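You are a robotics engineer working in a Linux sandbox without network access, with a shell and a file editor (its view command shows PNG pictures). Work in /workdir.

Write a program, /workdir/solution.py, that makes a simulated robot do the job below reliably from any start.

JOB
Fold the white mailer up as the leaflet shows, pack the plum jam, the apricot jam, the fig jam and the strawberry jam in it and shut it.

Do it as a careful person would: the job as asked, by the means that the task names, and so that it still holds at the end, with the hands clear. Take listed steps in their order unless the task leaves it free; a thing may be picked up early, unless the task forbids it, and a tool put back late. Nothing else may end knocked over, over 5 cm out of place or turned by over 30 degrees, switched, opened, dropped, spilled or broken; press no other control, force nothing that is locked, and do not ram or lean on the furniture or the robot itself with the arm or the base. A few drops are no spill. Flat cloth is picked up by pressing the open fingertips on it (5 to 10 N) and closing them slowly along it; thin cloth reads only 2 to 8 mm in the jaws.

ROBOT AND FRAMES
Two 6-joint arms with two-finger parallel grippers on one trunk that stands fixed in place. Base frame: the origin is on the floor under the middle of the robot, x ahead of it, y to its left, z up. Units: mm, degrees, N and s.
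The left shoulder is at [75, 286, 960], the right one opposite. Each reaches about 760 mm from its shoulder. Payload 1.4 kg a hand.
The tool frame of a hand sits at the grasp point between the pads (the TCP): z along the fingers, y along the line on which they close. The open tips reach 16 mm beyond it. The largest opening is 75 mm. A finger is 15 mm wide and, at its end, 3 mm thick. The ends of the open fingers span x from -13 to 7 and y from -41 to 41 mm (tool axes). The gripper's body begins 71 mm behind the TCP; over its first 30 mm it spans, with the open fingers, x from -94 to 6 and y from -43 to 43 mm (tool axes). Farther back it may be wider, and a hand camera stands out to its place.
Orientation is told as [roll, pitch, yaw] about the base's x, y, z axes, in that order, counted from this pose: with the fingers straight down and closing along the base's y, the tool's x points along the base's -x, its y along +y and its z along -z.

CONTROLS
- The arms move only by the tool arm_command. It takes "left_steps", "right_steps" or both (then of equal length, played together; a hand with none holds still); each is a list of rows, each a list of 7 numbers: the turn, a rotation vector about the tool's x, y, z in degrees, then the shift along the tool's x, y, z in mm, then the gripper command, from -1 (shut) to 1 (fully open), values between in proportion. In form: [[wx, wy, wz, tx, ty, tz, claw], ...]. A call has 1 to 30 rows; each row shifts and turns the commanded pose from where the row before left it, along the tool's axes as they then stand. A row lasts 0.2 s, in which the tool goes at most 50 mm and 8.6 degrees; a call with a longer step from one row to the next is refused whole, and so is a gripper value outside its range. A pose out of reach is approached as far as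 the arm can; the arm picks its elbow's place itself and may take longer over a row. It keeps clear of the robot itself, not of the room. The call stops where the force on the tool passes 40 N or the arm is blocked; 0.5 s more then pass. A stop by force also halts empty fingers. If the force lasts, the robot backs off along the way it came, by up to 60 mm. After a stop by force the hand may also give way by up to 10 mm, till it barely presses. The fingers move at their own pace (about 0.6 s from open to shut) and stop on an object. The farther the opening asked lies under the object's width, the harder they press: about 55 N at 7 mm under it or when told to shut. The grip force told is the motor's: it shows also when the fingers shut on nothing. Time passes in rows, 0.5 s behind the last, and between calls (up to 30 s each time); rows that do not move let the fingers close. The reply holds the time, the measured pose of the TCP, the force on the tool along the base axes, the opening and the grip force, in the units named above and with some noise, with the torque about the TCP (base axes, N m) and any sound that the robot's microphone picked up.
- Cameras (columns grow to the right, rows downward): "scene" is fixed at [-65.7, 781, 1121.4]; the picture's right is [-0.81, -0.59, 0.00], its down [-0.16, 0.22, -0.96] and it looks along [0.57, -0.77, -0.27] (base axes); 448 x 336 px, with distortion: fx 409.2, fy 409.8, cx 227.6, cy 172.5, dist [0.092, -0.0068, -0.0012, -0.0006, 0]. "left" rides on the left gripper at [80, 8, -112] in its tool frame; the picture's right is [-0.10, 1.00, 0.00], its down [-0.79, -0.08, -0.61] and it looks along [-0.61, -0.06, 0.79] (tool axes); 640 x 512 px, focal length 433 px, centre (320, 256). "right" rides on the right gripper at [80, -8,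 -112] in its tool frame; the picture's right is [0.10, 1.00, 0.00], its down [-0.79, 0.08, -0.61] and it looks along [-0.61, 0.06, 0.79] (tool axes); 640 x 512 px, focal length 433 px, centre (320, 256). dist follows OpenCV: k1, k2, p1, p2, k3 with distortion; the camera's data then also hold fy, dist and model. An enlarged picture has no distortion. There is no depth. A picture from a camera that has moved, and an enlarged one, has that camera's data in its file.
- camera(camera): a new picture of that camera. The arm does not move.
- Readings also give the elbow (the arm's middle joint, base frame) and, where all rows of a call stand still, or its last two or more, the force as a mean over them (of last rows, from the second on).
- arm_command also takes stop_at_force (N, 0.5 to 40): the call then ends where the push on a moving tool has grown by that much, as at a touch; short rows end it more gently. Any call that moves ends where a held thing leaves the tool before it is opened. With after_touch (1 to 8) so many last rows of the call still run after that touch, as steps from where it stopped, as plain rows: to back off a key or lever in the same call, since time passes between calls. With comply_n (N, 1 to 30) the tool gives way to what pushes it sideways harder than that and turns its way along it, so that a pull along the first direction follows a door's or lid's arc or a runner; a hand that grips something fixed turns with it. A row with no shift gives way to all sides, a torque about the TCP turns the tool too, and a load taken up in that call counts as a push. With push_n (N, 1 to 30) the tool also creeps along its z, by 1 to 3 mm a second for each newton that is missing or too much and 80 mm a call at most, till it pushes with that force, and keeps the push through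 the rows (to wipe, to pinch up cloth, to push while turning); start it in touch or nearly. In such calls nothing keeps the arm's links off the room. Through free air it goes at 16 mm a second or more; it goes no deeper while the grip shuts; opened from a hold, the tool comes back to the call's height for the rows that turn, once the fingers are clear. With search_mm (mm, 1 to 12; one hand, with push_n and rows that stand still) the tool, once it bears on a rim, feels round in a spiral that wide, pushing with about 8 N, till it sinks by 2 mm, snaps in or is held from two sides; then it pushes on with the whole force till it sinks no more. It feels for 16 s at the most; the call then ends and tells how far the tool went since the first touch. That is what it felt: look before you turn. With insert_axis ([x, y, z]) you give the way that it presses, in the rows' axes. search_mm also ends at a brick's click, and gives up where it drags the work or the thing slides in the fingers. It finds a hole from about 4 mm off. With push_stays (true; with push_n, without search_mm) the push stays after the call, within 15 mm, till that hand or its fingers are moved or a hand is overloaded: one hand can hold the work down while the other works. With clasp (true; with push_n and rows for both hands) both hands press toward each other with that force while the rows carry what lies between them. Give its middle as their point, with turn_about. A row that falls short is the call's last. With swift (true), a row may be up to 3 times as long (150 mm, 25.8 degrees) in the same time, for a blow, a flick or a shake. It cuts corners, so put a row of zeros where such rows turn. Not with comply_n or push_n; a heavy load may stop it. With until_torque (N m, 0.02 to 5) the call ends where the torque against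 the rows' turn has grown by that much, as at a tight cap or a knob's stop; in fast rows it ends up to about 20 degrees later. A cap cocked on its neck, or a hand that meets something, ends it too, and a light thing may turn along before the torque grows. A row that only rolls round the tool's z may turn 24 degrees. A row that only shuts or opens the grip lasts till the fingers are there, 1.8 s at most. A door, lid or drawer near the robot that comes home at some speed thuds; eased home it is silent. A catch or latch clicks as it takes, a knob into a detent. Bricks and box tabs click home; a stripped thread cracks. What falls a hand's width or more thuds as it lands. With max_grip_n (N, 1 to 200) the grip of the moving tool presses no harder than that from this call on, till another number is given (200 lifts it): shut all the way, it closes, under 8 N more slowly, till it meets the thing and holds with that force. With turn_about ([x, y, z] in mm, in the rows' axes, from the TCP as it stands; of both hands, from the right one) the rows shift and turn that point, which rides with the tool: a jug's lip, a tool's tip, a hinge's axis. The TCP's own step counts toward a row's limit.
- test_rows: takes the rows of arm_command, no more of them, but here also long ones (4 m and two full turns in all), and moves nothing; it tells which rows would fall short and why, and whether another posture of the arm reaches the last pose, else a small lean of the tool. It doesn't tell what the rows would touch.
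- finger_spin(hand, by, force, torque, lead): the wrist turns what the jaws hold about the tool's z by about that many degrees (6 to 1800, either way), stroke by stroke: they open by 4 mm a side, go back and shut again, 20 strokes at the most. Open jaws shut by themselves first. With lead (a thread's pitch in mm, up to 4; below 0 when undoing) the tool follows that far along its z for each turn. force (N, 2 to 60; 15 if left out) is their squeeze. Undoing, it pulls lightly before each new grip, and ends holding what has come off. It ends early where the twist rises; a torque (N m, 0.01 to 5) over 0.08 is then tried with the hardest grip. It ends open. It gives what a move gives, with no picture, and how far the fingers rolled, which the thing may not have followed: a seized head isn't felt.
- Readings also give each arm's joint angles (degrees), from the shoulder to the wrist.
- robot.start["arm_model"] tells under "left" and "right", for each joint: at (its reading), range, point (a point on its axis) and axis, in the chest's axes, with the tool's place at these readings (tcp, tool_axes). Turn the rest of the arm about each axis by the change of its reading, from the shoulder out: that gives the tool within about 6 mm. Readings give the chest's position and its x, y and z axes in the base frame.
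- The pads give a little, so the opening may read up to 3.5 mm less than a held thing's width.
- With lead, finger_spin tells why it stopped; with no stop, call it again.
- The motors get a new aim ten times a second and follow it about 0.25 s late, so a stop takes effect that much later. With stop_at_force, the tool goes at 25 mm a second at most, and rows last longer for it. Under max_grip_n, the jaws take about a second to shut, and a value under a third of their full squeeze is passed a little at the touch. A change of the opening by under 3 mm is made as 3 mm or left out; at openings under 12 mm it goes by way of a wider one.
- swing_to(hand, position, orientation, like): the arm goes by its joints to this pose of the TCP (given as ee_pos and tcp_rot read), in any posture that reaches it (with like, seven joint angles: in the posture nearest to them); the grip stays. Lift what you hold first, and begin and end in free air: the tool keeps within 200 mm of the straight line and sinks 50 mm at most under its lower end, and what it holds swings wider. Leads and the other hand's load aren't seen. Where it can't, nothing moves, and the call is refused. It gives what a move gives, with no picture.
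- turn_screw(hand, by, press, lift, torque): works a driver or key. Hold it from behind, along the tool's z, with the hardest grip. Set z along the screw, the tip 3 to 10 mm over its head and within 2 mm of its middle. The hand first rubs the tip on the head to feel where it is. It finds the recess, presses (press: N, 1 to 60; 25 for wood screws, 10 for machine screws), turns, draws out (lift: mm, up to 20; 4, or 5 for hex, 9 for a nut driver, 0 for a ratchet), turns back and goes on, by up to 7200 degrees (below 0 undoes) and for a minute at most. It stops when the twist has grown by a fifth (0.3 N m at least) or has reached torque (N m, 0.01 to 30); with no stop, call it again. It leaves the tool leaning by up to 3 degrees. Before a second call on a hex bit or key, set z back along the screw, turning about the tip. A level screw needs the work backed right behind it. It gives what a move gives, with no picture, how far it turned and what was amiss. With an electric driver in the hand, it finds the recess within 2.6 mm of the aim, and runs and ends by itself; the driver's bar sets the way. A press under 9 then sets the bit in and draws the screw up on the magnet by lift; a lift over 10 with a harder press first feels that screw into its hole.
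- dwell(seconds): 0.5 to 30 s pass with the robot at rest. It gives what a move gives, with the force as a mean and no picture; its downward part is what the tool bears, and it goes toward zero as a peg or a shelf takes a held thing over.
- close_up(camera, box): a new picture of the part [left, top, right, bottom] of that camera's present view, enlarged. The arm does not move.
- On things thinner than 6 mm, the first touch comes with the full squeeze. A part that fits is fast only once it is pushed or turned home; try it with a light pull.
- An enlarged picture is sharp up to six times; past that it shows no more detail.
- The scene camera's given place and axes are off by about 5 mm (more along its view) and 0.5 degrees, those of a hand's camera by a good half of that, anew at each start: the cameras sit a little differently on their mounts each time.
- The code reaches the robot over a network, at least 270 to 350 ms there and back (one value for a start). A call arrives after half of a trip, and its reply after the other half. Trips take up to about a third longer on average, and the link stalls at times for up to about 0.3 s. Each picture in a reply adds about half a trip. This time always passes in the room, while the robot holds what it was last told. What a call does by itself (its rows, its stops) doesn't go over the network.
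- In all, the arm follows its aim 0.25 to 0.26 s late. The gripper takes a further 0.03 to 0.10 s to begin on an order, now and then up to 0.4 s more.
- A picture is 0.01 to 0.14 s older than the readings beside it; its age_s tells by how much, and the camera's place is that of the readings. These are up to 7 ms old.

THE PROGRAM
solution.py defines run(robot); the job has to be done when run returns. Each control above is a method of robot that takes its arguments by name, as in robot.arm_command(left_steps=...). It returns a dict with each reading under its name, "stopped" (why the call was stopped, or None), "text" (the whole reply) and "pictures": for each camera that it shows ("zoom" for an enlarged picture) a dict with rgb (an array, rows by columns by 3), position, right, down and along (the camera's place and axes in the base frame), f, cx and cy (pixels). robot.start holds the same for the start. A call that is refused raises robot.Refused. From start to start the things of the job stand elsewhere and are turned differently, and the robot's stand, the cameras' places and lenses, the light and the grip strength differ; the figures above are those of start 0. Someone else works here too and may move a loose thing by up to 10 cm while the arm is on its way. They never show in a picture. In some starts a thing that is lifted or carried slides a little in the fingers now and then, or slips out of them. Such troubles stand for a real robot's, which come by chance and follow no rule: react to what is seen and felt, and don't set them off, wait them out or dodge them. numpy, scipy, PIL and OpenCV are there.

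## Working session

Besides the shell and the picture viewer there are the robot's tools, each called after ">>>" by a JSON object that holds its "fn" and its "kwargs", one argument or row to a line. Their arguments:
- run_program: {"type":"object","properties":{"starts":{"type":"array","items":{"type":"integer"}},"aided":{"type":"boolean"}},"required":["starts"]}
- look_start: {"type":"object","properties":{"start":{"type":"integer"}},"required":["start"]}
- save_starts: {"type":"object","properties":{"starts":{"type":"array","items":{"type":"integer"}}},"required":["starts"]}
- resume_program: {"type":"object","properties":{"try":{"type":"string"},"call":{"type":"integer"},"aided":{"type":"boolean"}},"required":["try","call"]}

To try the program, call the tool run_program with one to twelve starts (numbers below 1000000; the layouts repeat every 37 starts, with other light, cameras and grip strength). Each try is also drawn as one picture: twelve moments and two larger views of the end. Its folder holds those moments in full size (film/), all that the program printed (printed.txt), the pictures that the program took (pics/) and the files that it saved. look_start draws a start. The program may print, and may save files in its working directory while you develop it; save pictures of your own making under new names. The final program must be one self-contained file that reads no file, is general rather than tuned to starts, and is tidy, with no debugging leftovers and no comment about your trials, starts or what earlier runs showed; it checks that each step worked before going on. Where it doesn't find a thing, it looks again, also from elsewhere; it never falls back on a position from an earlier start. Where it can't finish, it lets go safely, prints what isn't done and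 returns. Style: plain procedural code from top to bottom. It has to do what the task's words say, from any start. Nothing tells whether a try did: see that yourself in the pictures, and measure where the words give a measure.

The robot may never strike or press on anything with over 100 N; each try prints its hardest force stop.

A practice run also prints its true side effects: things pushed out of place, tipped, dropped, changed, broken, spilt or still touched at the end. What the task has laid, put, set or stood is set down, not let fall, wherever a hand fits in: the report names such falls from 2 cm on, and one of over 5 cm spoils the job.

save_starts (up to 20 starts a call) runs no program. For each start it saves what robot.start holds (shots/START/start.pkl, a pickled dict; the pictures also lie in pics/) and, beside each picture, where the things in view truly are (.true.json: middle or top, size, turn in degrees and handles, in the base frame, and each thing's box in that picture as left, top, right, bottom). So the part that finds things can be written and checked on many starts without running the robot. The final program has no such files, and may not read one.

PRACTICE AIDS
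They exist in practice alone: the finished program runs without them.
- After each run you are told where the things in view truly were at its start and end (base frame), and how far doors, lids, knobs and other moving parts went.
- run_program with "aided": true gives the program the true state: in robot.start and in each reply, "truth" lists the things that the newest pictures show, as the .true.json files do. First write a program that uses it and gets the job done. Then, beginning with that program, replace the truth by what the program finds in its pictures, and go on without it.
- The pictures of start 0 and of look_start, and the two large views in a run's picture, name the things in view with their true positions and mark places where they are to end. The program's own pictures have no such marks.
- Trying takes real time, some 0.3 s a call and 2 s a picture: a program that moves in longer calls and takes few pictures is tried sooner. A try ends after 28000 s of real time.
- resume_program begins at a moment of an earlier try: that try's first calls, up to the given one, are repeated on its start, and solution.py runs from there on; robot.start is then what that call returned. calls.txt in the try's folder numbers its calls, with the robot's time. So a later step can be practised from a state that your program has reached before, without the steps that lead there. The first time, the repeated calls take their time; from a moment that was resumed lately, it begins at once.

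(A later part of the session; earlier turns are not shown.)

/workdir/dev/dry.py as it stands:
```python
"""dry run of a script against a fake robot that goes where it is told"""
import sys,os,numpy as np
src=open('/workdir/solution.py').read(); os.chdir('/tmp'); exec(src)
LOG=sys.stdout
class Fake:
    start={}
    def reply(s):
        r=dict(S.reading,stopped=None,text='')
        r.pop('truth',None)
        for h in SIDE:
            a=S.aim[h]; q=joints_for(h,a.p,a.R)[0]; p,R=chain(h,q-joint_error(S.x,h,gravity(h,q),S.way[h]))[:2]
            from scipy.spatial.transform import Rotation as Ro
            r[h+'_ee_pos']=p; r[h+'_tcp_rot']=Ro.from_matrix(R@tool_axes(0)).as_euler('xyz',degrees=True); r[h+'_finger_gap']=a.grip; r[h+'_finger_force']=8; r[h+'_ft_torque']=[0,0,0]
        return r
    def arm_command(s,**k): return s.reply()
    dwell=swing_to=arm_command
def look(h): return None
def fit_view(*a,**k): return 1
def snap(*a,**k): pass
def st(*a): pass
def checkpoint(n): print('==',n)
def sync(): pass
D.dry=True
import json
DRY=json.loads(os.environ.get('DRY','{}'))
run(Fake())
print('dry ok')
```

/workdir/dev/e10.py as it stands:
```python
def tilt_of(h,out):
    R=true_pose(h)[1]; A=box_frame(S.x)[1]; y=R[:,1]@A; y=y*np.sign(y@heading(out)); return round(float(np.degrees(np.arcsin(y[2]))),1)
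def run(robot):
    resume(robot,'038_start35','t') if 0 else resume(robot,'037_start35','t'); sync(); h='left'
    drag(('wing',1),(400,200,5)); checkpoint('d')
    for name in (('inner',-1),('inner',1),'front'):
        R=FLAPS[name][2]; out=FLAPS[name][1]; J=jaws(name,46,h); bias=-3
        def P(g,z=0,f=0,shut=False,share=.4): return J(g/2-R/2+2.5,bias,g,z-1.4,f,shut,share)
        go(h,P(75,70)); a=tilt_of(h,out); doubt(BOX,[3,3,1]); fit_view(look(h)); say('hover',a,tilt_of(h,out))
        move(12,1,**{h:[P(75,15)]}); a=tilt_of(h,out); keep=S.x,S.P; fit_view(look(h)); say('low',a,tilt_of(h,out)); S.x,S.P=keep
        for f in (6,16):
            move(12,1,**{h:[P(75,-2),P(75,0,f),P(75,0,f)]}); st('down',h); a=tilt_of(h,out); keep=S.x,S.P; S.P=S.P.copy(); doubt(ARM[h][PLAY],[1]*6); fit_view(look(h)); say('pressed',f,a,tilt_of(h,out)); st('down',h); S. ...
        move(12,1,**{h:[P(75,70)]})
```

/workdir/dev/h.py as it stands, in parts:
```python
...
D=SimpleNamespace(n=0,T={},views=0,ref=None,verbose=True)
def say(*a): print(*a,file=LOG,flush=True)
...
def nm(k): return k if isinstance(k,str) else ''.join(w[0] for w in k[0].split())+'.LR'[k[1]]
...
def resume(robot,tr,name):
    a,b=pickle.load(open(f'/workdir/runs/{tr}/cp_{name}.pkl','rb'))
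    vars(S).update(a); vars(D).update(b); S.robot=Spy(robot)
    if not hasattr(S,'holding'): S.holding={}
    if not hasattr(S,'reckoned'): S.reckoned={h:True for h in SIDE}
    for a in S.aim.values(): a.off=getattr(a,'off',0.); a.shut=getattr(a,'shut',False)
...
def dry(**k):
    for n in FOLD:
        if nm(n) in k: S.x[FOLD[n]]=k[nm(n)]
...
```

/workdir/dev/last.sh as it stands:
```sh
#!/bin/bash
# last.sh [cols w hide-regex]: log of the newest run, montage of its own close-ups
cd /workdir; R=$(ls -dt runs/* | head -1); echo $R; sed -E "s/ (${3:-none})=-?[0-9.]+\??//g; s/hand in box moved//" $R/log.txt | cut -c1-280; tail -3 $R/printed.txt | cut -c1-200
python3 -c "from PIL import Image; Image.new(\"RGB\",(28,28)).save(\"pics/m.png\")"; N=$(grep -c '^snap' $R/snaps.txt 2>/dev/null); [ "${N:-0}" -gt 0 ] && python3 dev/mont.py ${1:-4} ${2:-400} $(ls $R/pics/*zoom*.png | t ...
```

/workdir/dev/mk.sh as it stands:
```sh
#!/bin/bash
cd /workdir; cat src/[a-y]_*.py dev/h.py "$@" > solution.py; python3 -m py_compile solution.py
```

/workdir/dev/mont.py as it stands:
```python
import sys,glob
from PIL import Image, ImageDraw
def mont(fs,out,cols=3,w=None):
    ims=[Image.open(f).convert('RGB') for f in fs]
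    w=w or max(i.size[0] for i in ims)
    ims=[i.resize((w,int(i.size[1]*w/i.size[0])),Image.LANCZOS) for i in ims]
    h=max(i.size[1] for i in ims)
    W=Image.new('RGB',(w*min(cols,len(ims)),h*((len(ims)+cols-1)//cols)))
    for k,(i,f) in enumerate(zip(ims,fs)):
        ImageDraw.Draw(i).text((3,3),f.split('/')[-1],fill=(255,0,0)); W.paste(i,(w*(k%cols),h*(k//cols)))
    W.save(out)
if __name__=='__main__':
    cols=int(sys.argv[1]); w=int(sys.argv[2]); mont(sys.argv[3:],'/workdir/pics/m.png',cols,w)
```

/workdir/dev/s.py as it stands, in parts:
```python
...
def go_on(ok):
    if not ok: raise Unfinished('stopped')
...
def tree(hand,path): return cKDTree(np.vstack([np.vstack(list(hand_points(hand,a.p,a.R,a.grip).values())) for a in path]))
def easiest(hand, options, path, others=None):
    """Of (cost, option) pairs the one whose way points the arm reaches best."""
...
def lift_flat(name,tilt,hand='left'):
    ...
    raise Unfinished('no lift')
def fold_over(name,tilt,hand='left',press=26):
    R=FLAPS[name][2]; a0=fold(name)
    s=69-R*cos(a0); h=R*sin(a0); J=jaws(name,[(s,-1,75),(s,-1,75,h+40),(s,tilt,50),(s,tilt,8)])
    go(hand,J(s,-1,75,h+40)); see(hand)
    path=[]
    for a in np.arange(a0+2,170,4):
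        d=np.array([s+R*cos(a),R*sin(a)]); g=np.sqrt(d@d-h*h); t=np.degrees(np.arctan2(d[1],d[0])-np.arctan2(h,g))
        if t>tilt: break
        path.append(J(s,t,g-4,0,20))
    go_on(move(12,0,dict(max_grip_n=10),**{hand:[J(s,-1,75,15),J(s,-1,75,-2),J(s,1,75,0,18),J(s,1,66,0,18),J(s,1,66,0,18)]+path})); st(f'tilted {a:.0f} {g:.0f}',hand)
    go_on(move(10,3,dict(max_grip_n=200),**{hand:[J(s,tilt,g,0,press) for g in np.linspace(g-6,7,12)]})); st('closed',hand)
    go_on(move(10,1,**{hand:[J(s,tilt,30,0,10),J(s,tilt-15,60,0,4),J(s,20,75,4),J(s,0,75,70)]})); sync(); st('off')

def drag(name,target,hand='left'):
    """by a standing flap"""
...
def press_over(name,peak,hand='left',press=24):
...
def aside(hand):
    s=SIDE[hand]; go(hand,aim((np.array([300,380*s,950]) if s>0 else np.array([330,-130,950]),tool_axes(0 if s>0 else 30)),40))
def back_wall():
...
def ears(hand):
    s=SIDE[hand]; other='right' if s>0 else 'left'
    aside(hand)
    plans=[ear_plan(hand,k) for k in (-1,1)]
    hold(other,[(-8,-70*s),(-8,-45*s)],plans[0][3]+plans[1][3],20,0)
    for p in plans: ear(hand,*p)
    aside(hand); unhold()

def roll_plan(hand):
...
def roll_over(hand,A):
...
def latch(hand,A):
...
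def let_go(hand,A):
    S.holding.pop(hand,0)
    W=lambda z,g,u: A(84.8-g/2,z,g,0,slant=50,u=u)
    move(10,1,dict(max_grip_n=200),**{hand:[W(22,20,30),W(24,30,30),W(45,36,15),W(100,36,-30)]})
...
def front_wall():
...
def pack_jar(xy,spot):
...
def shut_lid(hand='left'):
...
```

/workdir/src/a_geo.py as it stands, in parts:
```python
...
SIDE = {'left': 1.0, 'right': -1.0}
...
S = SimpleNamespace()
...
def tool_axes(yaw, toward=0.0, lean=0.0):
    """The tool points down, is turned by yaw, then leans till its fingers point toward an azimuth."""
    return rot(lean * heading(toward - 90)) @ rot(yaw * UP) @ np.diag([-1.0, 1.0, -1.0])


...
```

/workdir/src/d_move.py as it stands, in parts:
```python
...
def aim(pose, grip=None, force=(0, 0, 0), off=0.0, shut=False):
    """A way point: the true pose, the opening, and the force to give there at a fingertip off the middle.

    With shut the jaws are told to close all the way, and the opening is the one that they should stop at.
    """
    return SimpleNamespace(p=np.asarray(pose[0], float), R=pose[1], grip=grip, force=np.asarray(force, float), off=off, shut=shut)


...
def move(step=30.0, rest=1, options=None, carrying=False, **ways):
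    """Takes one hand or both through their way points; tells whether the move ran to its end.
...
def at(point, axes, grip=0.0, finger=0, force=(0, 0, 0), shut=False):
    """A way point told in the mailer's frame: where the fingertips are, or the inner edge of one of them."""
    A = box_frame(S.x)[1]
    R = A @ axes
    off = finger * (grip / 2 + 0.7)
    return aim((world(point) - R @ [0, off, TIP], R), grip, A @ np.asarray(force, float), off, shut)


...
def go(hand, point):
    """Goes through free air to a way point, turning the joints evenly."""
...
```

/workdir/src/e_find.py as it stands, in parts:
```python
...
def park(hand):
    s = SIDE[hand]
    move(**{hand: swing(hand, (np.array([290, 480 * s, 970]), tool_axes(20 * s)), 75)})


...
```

View /workdir/pics/m.png

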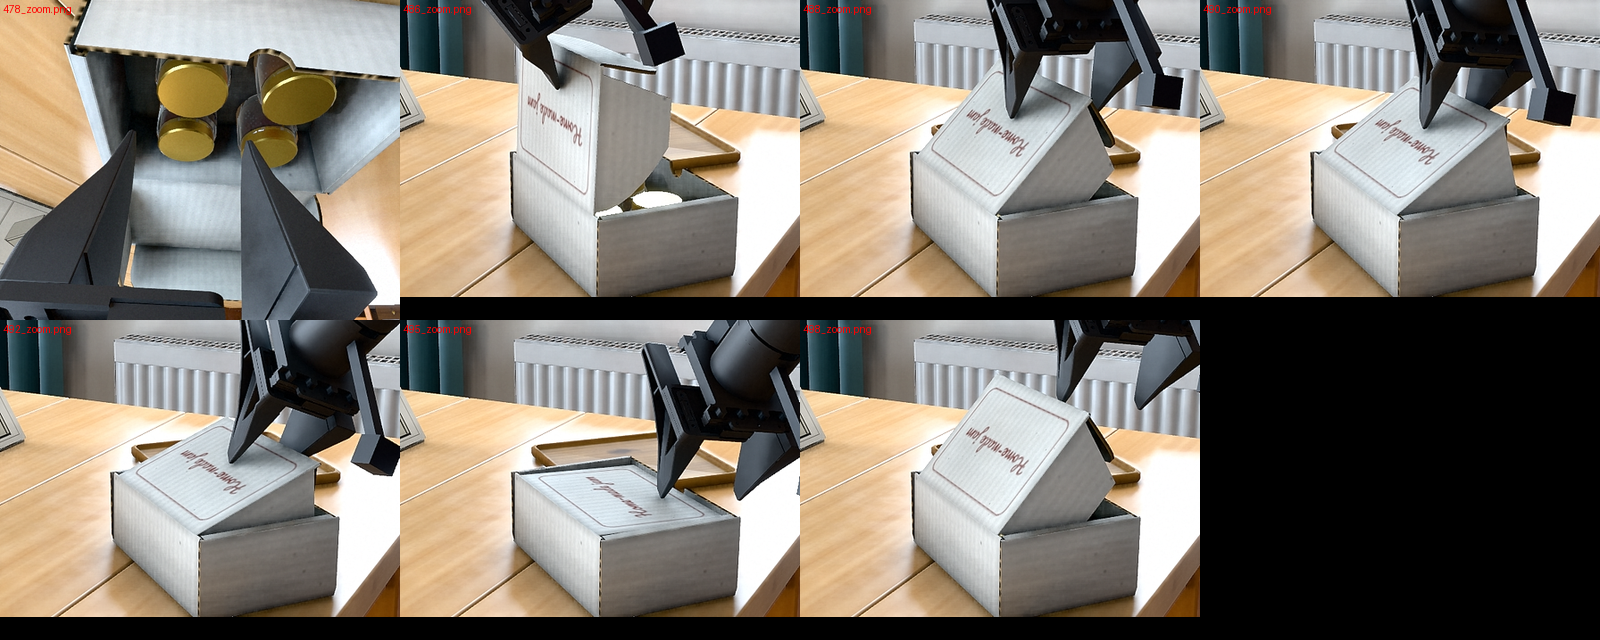

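```bash
cd /workdir; ls runs/071_start35 | tr '\n' ' '; for r in 033 037 043 057 058; do echo; echo "== $r"; f=$(ls runs/${r}_start35/*.py 2>/dev/null | head -1); [ -n "$f" ] && sed -n '/^def run(robot)/,$p' $f | cut -c1-250;  grep -E "off|==" runs/${r}_start35/log.txt | cut -c1-170 | tail -9; done
```

```text
calls.txt cp_jars.pkl cp_shut.pkl film film.png log.txt pics printed.txt snaps.txt solution.py v356.pkl v367.pkl v377.pkl v387.pkl v397.pkl v402.pkl v407.pkl 
== 033
def run(robot):
    resume(robot,'014_start35','cal'); sync()
    try:
        park('right')
        for s in (1,-1):
            lift_flat(('wing',s),54); dry(**{nm(('wing',s)):25}); fold_over(('wing',s),54); dry(**{nm(('wing',s)):88})
        checkpoint('w')
        drag(('wing',1),(360,200,48))
        lift_flat('tuck',54); dry(tuck=25); fold_over('tuck',54); checkpoint('t')
    except Unfinished as e: say('UNFINISHED',e)
42 off wL=25 B[388. 150.   4.]
52 off wL=80 B[389. 149.   4.]
58 off tR=2 oR=4 wL=80 wR=25 B[396. 140.   5.]
69 off iR=2 tR=2 oR=4 wL=80 wR=76 B[402. 138.   7.]
== checkpoint w call 69
74 off iR=2? tR=2? oR=4? wL=80 wR=76 B[354. 197.  47.]
79 off iR=2? tR=2? oR=4? wL=80 wR=76 B[351. 193.  47.]

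== 037
def run(robot):
    resume(robot,'033_start35','w'); sync()
    try:
        drag(('wing',1),(365,200,25))
        for s in (1,-1): press_over(('wing',s),168); dry(**{nm(('wing',s)):92})
        drag(('wing',1),(365,200,50)); checkpoint('w')
        lift_flat('tuck',54); dry(tuck=25); fold_over('tuck',54); dry(tuck=78); press_over('tuck',180); dry(tuck=96); press_over('tuck',180); checkpoint('t')
        drag(('wing',1),(390,200,5))
        lift_flat(('inner',1),54); lift_flat(('inner',-1),54); dry(iL=13,iR=13,tL=10,tR=10); snap(200,(60,0,30)); checkpoint('s')
        back_wall(); snap(200); checkpoint('back')
        lift_flat('front',38); dry(front=14); front_wall(); snap(200); checkpoint('front')
        ears('left'); snap(150); ears('right'); snap(150); checkpoint('ears')
    except Unfinished as e: say('UNFINISHED',e)
96 off wL=89 wR=92 tuck=26 B[360. 187.  49.]
103 off wL=89 wR=92 tuck=85 B[367. 193.  49.]
108 off wL=89 wR=92 tuck=100 B[374. 202.  49.]
113 off wL=89 wR=92 tuck=102 B[378. 206.  48.]
== checkpoint t call 113
118 off wL=88 wR=92 tuck=102 B[390. 190.   5.]
123 off wL=88 wR=92? tuck=102 B[392. 185.   5.]
128 off iL=24 wL=88 wR=92? tuck=102 B[394. 178.   5.]
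133 off iL=24? wL=88? wR=92 tuck=102? B[395. 186.   4.]

== 043
def run(robot):
    resume(robot,'040_start35','s'); sync()
    try:
        drag(('wing',1),(360,180,65))
        lift_flat('front',54); dry(front=25); fold_over('front',54); dry(front=80,feL=-30,feR=-30); snap(200)
        if fold('front')<84: press_over('front',172); dry(front=88)
        checkpoint('front')
        drag(('wing',1),(390,160,22)); back_wall(); snap(200); checkpoint('back')
        drag('front',(395,170,5)); snap(200); checkpoint('c')
    except Unfinished as e: say('UNFINISHED',e)
144 off front=26 iR=21 iL=21? wL=89? wR=92? tuck=102? B[363. 171.  64.]
150 off front=74 iR=21 iL=21? wL=89? wR=92? tuck=102? B[365. 175.  64.]
157 off front=83 feR=-6 iR=21 feL=-6 iL=21? wL=89? wR=92? tuck=102? B[368. 181.  65.]
== checkpoint front call 157
163 off front=83? feR=-6? iR=21? feL=-6? iL=21 wL=89 wR=92 tuck=102 B[388. 151.  22.]
177 off l [ 83.5  82.9 172.1] e [-4.4  3.7 -1.5] F [ 1.2 -0.4 -0.7] g 40.0 0 front=80 feR=-6 iR=21? feL=-6 back=87 beL=-40 iL=21? wL=86 lid=-73 wR=92? tuck=102 B[391. 152
== checkpoint back call 180
186 off front=83 feR=-6 iR=21? feL=-6 back=84 beR=-41 beL=-40? iL=21? wL=86? lid=-73 wR=92 tuck=102? B[392. 160.   4.]
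== checkpoint c call 187

== 057
def run(robot):
    resume(robot,'043_start35','front'); sync()
    try:
        drag(('wing',1),(390,160,22)); checkpoint('b2')
        front_wall(); snap(130); checkpoint('front')
        back_wall(); snap(130); checkpoint('back')
    except Unfinished as e: say('UNFINISHED',e)
163 off front=83? feR=-6? iR=21? feL=-6 iL=21 wL=89 wR=92 tuck=102 B[389. 151.  22.]
== checkpoint b2 call 163
177 off front=96 feR=-39 iR=21? feL=-39 iL=21 wL=89 wR=92? tuck=102 B[389. 151.  22.]
== checkpoint front call 180
196 off l [ 85.7  83.4 172.1] e [-3.1  4.9 -1.5] F [-0.1  0.3 -2.6] g 40.0 0 front=84 feR=-39 iR=21? feL=-39 back=88 beL=-40 iL=21? wL=86 lid=-70 wR=92? tuck=102 B[391. 1
== checkpoint back call 199

== 058
def run(robot):
    resume(robot,'057_start35','back'); sync()
    try:
        drag('front',(395,205,0)); checkpoint('c')
        ears('left'); ears('right'); snap(130); checkpoint('ears')
        D.dec=1; A=roll_over('left'); snap(130); checkpoint('rolled')
    except Unfinished as e: say('UNFINISHED',e)
205 off front=89 feR=-39 iR=21? feL=-39 back=85 beR=-44 beL=-40? iL=21? wL=86? lid=-70 wR=91 tuck=102? B[393. 191.  -1.]
== checkpoint c call 205
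216 off front=82 feR=-39 iR=21 feL=93 back=85 beR=-44 tL=-2 beL=-40? iL=17 wL=86? lid=-70? wR=91? tuck=102? B[392. 191.  -1.]
225 off front=82 feR=-39 iR=21 feL=93? back=82 beR=-44 beL=98 iL=17 wL=86 lid=-70? wR=91? tuck=102? B[390. 186.   2.]
241 off front=84 feR=93 iR=21 feL=76 back=82 beR=-44? beL=91 iL=17 wL=86? lid=-73? wR=91? tuck=102? B[391. 187.   3.]
250 off front=84 feR=93? iR=21 feL=76 back=86 beR=93 beL=91 iL=17 wL=86? lid=-73? wR=91? tuck=102? B[401. 195.  11.]
== checkpoint ears call 256
== checkpoint rolled call 273
```

```bash
cd /workdir; cat >> dev/s.py <<'E'
def draw_walls(hand,avoid):
    s=SIDE[hand]
    def P(o,z,g,F=0): return at([o[0]*s*np.radians(1)*-20,s*65,61+z],tool_axes(90*s+o[0],-90*s+o[0],44),g,0,[0,0,-F])
    o=easiest(hand,[(abs(y)/2,(y,)) for y in range(-20,21,4)],lambda o:[P(o,40,64),P(o,0,40)],avoid)
    go(hand,P(o,45,64))
    go_on(move(10,**{hand:[P(o,0,64),P(o,-3,64,3)]})); st('landed',hand)
    go_on(move(6,2,**{hand:[P(o,-4,52,5),P(o,-5,44,7),P(o,-5,44,14)]})); st('drawn',hand)
    S.holding={hand:S.aim[hand]}
    return lambda: (S.holding.pop(hand,0),move(15,**{hand:[P(o,10,44),P(o,60,44)]}))
E
cat > dev/e9.py <<'E'
def run(robot):
    resume(robot,'014_start35','cal'); sync()
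    try:
        park('right')
        for s in (1,-1):
            W=('wing',s); lift_flat(W,54); dry(**{nm(W):25}); fold_over(W,54); dry(**{nm(W):78})
            if s>0: drag(W,(375,195,20))
            press_over(W,168); dry(**{nm(W):92})
        drag(('wing',1),(390,200,5)); checkpoint('w')
        lift_flat(('inner',1),46); lift_flat(('inner',-1),46); dry(iL=21,iR=21)
        drag(('wing',1),(360,185,62)); checkpoint('s')
        lift_flat('tuck',54); dry(tuck=25); fold_over('tuck',48); dry(tuck=74)
        lift_flat('front',54); dry(front=25); fold_over('front',54); dry(front=74); checkpoint('t')
        drag(('wing',1),(390,160,22)); front_wall(); back_wall(); checkpoint('back')
        drag('front',(395,200,0)); ears('left'); ears('right'); checkpoint('ears')
        B,keys=roll_plan('right'); off=draw_walls('left',tree('right',keys)); roll_over('right',B); dry(oR=90,tR=60,iR=120); checkpoint('rolled'); latch('right',B); dry(oR=90,tR=90,iR=90); off(); sync()
        A,_=roll_plan('left'); roll_over('left',A); latch('left',A); dry(oL=90,tL=90,iL=90); let_go('right',B); park('right'); let_go('left',A); sync(); checkpoint('box')
        drag('front',(400,100,52)); aside('left')
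        for n,spot in (('plum',(29,32)),('strawberry',(29,-32)),('apricot',(-22,32)),('fig',(-22,-32))):
            pack_jar(np.array(D.T[n+' jam']['centre'][:2]),spot)
        park('right'); checkpoint('jars'); shut_lid(); checkpoint('shut')
    except Unfinished as e: say('UNFINISHED',e)
E
dev/mk.sh dev/s.py dev/e9.py; python3 dev/dry.py | grep -v -E "^\{|tray|body-t|option|^drag|try " | cut -c1-150 | tail -42
```

```text
   easiest (-1, -15) margin 24 room 95
== w
   easiest (-1, 0) margin 34 room 37
   easiest (1, 5) margin 15 room 26
   easiest (-1, -15) margin 24 room 82
== s
   easiest (-1, 0) margin 17 room 10
   easiest (-1, 0) margin 25 room 16
   easiest (1, 0) margin 24 room 27
   easiest (1, 5) margin 32 room 6
== t
   easiest (-1, -10) margin 23 room 97
   easiest (90, 0, 25) margin 45 room 65
   easiest ((85, 50), -34, -54, 10) margin 36 room 12
   easiest 10 margin 19 room 37
slant 10
   easiest ((-23, 8), 0, 0, 30) margin 35 room 24
   near 147 {'hands': 12}
== back
   easiest (1, 0) margin 29 room 99
   easiest (1, 0, 0, 44) margin 24 room 11
   easiest (1, 15, 0, 40) margin 9 room 13
   easiest ((-8, -70.0), 53, 53, 20) margin 16 room 41
   near 162 {'l body-iL': 5}
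   easiest (-1, 0, 0, 44) margin 50 room 20
   easiest (-1, -15, 10, 44) margin 14 room 5
   easiest ((-8, 70.0), -35, -5, 10) margin 43 room 10
== ears
   easiest (20, 0) margin 23 room 9
   easiest (0,) margin 26 room 37
== rolled
   easiest (15, 0) margin 22 room 9
== box
   easiest (1, 0) margin 17 room 38
   easiest (22, 0) margin 21 room 36
   easiest (22, 0) margin 19 room 36
   easiest (22, 0) margin 41 room 36
   easiest (22, 0) margin 40 room 36
== jars
   easiest (-1, -40, 20) margin 24 room 17
== shut
dry ok
```

>>> {"fn": "resume_program", "kwargs": {
  "try": "014_start35",
  "call": 34,
  "aided": true
}}

```text
start 35: the program ran to its end; ended at 352 s after 86 calls; force stops 1, the hardest at 46 N; side effects: jam box flap is still touched; picture: runs/072_start35/film.png
truly, at the start (base frame, mm): white mailer middle [388.0, 149.0, 771.0], turned -86.0 degrees; plum jam middle [497.0, -108.0, 799.0], turned -120.0 degrees; white mailer inside top [392.0, 149.0, 773.0], turned -86.0 degrees; apricot jam middle [443.0, -167.0, 799.0], turned -144.0 degrees; fig jam middle [502.0, -221.0, 799.0], turned -120.0 degrees; strawberry jam middle [556.0, -162.0, 799.0], turned -144.0 degrees; white mailer front wall middle [300.0, 142.0, 771.0], turned to 0.0 degrees (shut 90.0, open 0.0); white mailer right front ear middle [309.0, 32.0, 771.0], turned to -0.0 degrees (shut 90.0, open 0.0); white mailer right inner wall middle [402.0, -40.0, 771.0], turned to 0.0 degrees (shut 90.0, open 0.0); white mailer right wall top middle [400.0, -6.0, 771.0], turned to 0.0 degrees (shut 90.0, open 0.0); white mailer right outer wall middle [397.0, 29.0, 771.0], turned to -0.0 degrees (shut 90.0, open 0.0); jam tray middle [499.0, -164.0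, 776.0], turned -132.0 degrees; white mailer left front ear middle [293.0, 252.0, 771.0], turned to -0.0 degrees (shut 90.0, open 0.0); white mailer left outer wall middle [379.0, 268.0, 771.0], turned to -0.0 degrees (shut 90.0, open 0.0); white mailer back wall middle [477.0, 155.0, 771.0], turned to -0.0 degrees (shut 90.0, open 0.0); white mailer right back ear middle [484.0, 45.0, 771.0], turned to 0.0 degrees (shut 90.0, open 0.0)
truly, at the end (base frame, mm): white mailer middle [352.0, 161.0, 772.0], turned -28.0 degrees; plum jam middle [497.0, -108.0, 799.0], turned -120.0 degrees; white mailer inside top [354.0, 165.0, 773.0], turned -28.0 degrees; apricot jam middle [443.0, -167.0, 799.0], turned -144.0 degrees; fig jam middle [502.0, -221.0, 799.0], turned -120.0 degrees; strawberry jam middle [556.0, -162.0, 799.0], turned -144.0 degrees; white mailer tuck flap middle [463.0, 371.0, 799.0], turned to 80.9 degrees (shut 90.0, open 0.0); white mailer left lid wing middle [366.0, 354.0, 795.0], turned to 89.1 degrees (shut 90.0, open 0.0); white mailer lid middle [435.0, 317.0, 771.0], turned to 0.0 degrees (shut 90.0, open 0.0); white mailer right lid wing middle [502.0, 282.0, 795.0], turned to 92.8 degrees (shut 90.0, open 0.0); white mailer back wall middle [394.0, 240.0, 772.0], turned to -0.1 degrees (shut 90.0, open 0.0); white mailer left back ear middle [296.0, 290.0, 772.0], turned to 0.8 degrees (shut 90.0, open 0.0); white mailer right back ear middle [491.0, 187.0, 772.0], turned to 0.2 degrees (shut 90.0, open 0.0); white mailer left outer wall middle [246.0, 217.0, 771.0], turned to -0.1 degrees (shut 90.0, open 0.0); white mailer left wall top middle [215.0, 234.0, 771.0], turned to -0.3 degrees (shut 90.0, open 0.0); white mailer right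 outer wall middle [458.0, 105.0, 772.0], turned to 0.1 degrees (shut 90.0, open 0.0)
truly, parts that move: white mailer front wall turns from 90 (shut) to 0 (open) degrees: 0 at the start, 0 to 0 on the way, 0 at the end; white mailer right front ear turns from 90 (shut) to 0 (open) degrees: -0 at the start, -0 to 0.9 on the way, 0.8 at the end; white mailer right inner wall turns from 90 (shut) to 0 (open) degrees: 0 at the start, 0 to 46.9 on the way, 19.7 at the end; white mailer right wall top turns from 90 (shut) to 0 (open) degrees: 0 at the start, -0.2 to 2.1 on the way, -0.1 at the end; white mailer right outer wall turns from 90 (shut) to 0 (open) degrees: -0 at the start, -0.3 to 0.5 on the way, 0.1 at the end; white mailer left front ear turns from 90 (shut) to 0 (open) degrees: -0 at the start, -0 to 0.7 on the way, 0.7 at the end; white mailer left outer wall turns from 90 (shut) to 0 (open) degrees: -0 at the start, -1.1 to 0.1 on the way, -0.1 at the end; white mailer back wall turns from 90 (shut) to 0 (open) degrees: -0 at the start, -0.7 to 0.3 on the way, -0.1 at the end
```

```bash
cd /workdir; dev/last.sh 4 400 > /tmp/l.txt; grep -E "off|==|!!|UNF|drawn|landed|stay|try|rror" /tmp/l.txt | cut -c1-230 | sed -E 's/ e \[[^]]*\]//; s/ [a-zA-Z]+=-?[0-9.]+\?//g' | tail -60
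```

```text
  try -2.6 16 56.8 52.1
43 off wL=28 B[389. 149.   4.]
   !! 47 stopped in row 9 (left hand): the held thing left the tool; the commanded pose is now the measured one
50 off wL=82 B[388. 151.   5.]
57 off wL=82 B[369. 186.  19.]
63 off wL=93 B[369. 187.  19.]
  try -2.6 16 56.8 52.4
69 off wL=93 wR=24 B[380. 180.  20.]
   !! 73 stopped in row 8 (left hand): the held thing left the tool; the commanded pose is now the measured one
76 off wL=93 wR=80 B[380. 180.  21.]
83 off wL=93 wR=93 B[381. 179.  21.]
89 off wL=89 wR=93 B[383. 192.   5.]
== checkpoint w call 89
  try -2.6 16 63.0 59.1
95 off iL=21 wL=89 B[383. 191.   5.]
  try -2.6 16 63.0 59.1
101 off iR=20 wR=93 B[384. 192.   4.]
108 off iL=21 wL=89 wR=93 B[356. 175.  61.]
== checkpoint s call 108
  try -2.6 16 59.9 53.2
114 off wL=89 wR=93 tuck=27 B[356. 174.  61.]
   !! 118 stopped in row 6 (left hand): the held thing left the tool; the commanded pose is now the measured one
   !! 120 stopped in row 10 (left hand): the force on the tool passed its limit at 46 N (the readings are from after the stop); the commanded pose is now the measured one [-1.6, -4.8, 11.3] [0.3, -0.7, -1.1]
UNFINISHED stopped
```

```bash
cd /workdir; python3 - <<'E'
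s=open('dev/s.py').read()
s=s.replace("go_on(move(10,3,dict(max_grip_n=200),**{hand:[J(s,tilt,g,0,press) for g in np.linspace(g-6,7,12)]})); st('closed',hand)","move(10,3,dict(max_grip_n=200),**{hand:[J(s,tilt,g,0,press) for g in np.linspace(g-6,7,12)]}); st('closed',hand)")
s=s.replace("def fold_over(name,tilt,hand='left',press=26)","def fold_over(name,tilt,hand='left',press=22)")
open('dev/s.py','w').write(s)
s=open('dev/e9.py').read()
a=s.index("        park('right')\n"); b=s.index("        lift_flat('tuck'")
s=s[:a]+s[b:]; s=s.replace("'014_start35','cal'","'072_start35','s'").replace("fold_over('tuck',48)","fold_over('tuck',36)")
open('dev/e10.py','w').write(s)
E
cat > dev/l.sh <<'E'
#!/bin/bash
# l.sh regex [n]: matching lines of the newest log, short
cd /workdir; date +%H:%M; dev/last.sh 4 400 > /tmp/l.txt; head -1 /tmp/l.txt; grep -E "==|!!|UNF|rror|$1" /tmp/l.txt | grep -v "held thing" | sed -E 's/ e \[[^]]*\]//; s/ [a-zA-Z]+=-?[0-9.]+\?//g; s/\(the readings are from after the stop\); the commanded pose is now the measured one//' | cut -c1-220 | tail -${2:-60}
E
chmod +x dev/l.sh; dev/mk.sh dev/s.py dev/e10.py; python3 dev/dry.py | tail -1
```

```text
dry ok
```

>>> {"fn": "resume_program", "kwargs": {
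  "try": "072_start35",
  "call": 108,
  "aided": true
}}

```text
start 35: the program ran to its end; ended at 830 s after 181 calls; force stops 3, the hardest at 45 N; side effects: jam box right side is still touched; jam box right inner is still touched; jam box left side is still touched; jam box left inner is still touched; jam box left roll is still touched; picture: runs/073_start35/film.png
truly, at the start (base frame, mm): white mailer middle [388.0, 149.0, 771.0], turned -86.0 degrees; plum jam middle [497.0, -108.0, 799.0], turned -120.0 degrees; white mailer inside top [392.0, 149.0, 773.0], turned -86.0 degrees; apricot jam middle [443.0, -167.0, 799.0], turned -144.0 degrees; fig jam middle [502.0, -221.0, 799.0], turned -120.0 degrees; strawberry jam middle [556.0, -162.0, 799.0], turned -144.0 degrees; white mailer front wall middle [300.0, 142.0, 771.0], turned to 0.0 degrees (shut 90.0, open 0.0); white mailer right front ear middle [309.0, 32.0, 771.0], turned to -0.0 degrees (shut 90.0, open 0.0); white mailer right inner wall middle [402.0, -40.0, 771.0], turned to 0.0 degrees (shut 90.0, open 0.0); white mailer right wall top middle [400.0, -6.0, 771.0], turned to 0.0 degrees (shut 90.0, open 0.0); white mailer right outer wall middle [397.0, 29.0, 771.0], turned to -0.0 degrees (shut 90.0, open 0.0); jam tray middle [499.0, -164.0, 776.0], turned -132.0 degrees; white mailer left front ear middle [293.0, 252.0, 771.0], turned to -0.0 degrees (shut 90.0, open 0.0); white mailer left outer wall middle [379.0, 268.0, 771.0], turned to -0.0 degrees (shut 90.0, open 0.0); white mailer back wall middle [477.0, 155.0, 771.0], turned to -0.0 degrees (shut 90.0, open 0.0); white mailer right back ear middle [484.0, 45.0, 771.0], turned to 0.0 degrees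 (shut 90.0, open 0.0)
truly, at the end (base frame, mm): white mailer middle [411.0, 95.0, 775.0], turned -97.0 degrees; plum jam middle [475.0, -118.0, 799.0], turned -113.0 degrees; white mailer inside top [415.0, 94.0, 777.0], turned -97.0 degrees; strawberry jam middle [541.0, -163.0, 799.0], turned -136.0 degrees; white mailer left outer wall middle [422.0, 183.0, 805.0], turned to 90.2 degrees (shut 90.0, open 0.0); white mailer left inner wall middle [421.0, 176.0, 808.0], turned to 107.1 degrees (shut 90.0, open 0.0); white mailer right outer wall middle [399.0, 8.0, 808.0], turned to 90.2 degrees (shut 90.0, open 0.0); white mailer right inner wall middle [400.0, 14.0, 811.0], turned to 116.2 degrees (shut 90.0, open 0.0); white mailer right back ear middle [435.0, 6.0, 811.0], turned to 89.8 degrees (shut 90.0, open 0.0); white mailer left back ear middle [457.0, 175.0, 808.0], turned to 89.8 degrees (shut 90.0, open 0.0); white mailer left front ear middle [389.0, 184.0, 803.0], turned to 89.7 degrees (shut 90.0, open 0.0); white mailer left wall top middle [420.0, 180.0, 838.0], turned to 73.1 degrees (shut 90.0, open 0.0); white mailer right wall top middle [398.0, 12.0, 841.0], turned to 63.6 degrees (shut 90.0, open 0.0); white mailer right front ear middle [367.0, 15.0, 806.0], turned to 89.8 degrees (shut 90.0, open 0.0); white mailer back wall middle [471.0, 87.0, 809.0], turned to 82.8 degrees (shut 90.0, open 0.0); white mailer front wall middle [352.0, 103.0, 804.0], turned to 88.5 degrees (shut 90.0, open 0.0)
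truly, parts that move: white mailer front wall turns from 90 (shut) to 0 (open) degrees: 0 at the start, 0 to 162.5 on the way, 88.5 at the end; white mailer right front ear turns from 90 (shut) to 0 (open) degrees: -0 at the start, -77.3 to 166.9 on the way, 89.8 at the end; white mailer right inner wall turns from 90 (shut) to 0 (open) degrees: 0 at the start, 0 to 121.3 on the way, 116.2 at the end; white mailer right wall top turns from 90 (shut) to 0 (open) degrees: 0 at the start, -0.2 to 68.9 on the way, 63.6 at the end; white mailer right outer wall turns from 90 (shut) to 0 (open) degrees: -0 at the start, -0.3 to 90.5 on the way, 90.2 at the end; white mailer left front ear turns from 90 (shut) to 0 (open) degrees: -0 at the start, -77.3 to 172 on the way, 89.7 at the end; white mailer left outer wall turns from 90 (shut) to 0 (open) degrees: -0 at the start, -1.1 to 90.3 on the way, 90.2 at the end; white mailer back wall turns from 90 (shut) to 0 (open) degrees: -0 at the start, -0.7 to 161 on the way, 82.8 at the end
```

```bash
cd /workdir; dev/l.sh "off|drawn|landed|stay|try|eased"
```

```text
20:46
runs/073_start35
  try -2.6 16 59.9 55.7
114 off wL=89 wR=93 tuck=25 B[357. 172.  61.]
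   !! 119 stopped in row 9 (left hand): the force on the tool passed its limit at 45 N  [-0.8, -3.0, 13.5] [-0.1, 0.0, -0.7]
120 off wL=89 wR=93 tuck=53 B[353. 160.  62.]
  try -2.6 16 67.2 62.4
127 off iR=20 B[357. 164.  62.]
  try -4 16 68.6 60.5
133 off front=27 iR=20 B[357. 164.  61.]
140 off front=74 iR=20 B[359. 170.  63.]
== checkpoint t call 140
147 off iL=20 wL=89 wR=93 tuck=52 B[389. 148.  22.]
161 off front=97 feR=-43 feL=-43 iL=20 wL=89 B[390. 148.  22.]
   !! 175 left hand out of reach, approached as far as the arm can: row 22 (row 22: the arm would meet the other arm; short by 2.0 mm and 4.0 degrees)
   !! 177 left hand out of reach, approached as far as the arm can: row 1 (row 1: the arm would meet the other arm; short by 8.0 mm and 6.0 degrees)
   !! 177 stopped in row 2 (right hand): the force on the tool passed its limit at 40 N  [0.9, -0.9, 0.6] [-0.7, -1.4, 8.9]
177 off l [106.8  77.9 107.6] F [ 0.5 -1.2  0.6] g 40.0 0 front=84 feR=-43 feL=-43 back=86 beL=-40 wL=85 lid=-71 tuck=52 B[392. 149.  22.]
== checkpoint back call 180
187 off front=80 feR=-39 feL=-43 back=82 beL=-40 iL=20 wL=88 lid=-71 B[375. 109.  13.]
200 off front=81 feR=-39 iR=19 feL=99 back=82 beR=-42 iL=20 wR=92 B[385. 103.   4.]
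211 off front=82 feR=-38 iR=19 back=86 beR=-42 beL=82 iL=20 B[398.  94.  -5.]
227 off front=86 feR=93 iR=19 feL=73 back=86 beL=76 iL=20 B[399. 100.  -7.]
237 off front=86 iR=19 feL=75 back=77 beR=100 beL=74 iL=20 B[402. 102.  -4.]
== checkpoint ears call 242
244 landed l [-2.4 62.4 61.4] F [-2.7  1.4  7.2] g 63.8 0 front=86 feL=79 back=78 beR=100 beL=79 iL=20 wL=87 lid=-78 B[401. 105.  -5.]
245 drawn l [-1.8 64.1 55.2] F [-2.  -0.  17.4] g 43.7 0 front=92 feL=79 back=80 beR=100 beL=80 iL=20 wL=87 lid=-78 B[401. 105.  -5.]
== checkpoint rolled call 255
268 eased r [ 17.5 -82.6   7.3] F [ 2.2  1.7 23.4] g 12.6 0 front=91 feR=90 iR=108 tR=68 oR=90 feL=75 back=82 beR=90 beL=77 B[402. 105.  -5.]
269 stay r [ 23.3 -79.8  17.1] F [-0.   2.9 -2.2] g 9.0 24 front=91 feR=90 iR=111 tR=69 oR=90 feL=74 back=82 beR=90 beL=76 B[402. 104.  -5.]
   !! 289 stopped in row 4 (left hand): the force on the tool passed its limit at 43 N  [-5.2, 1.8, 21.7] [0.9, 0.9, -2.5]
UNFINISHED stopped
```

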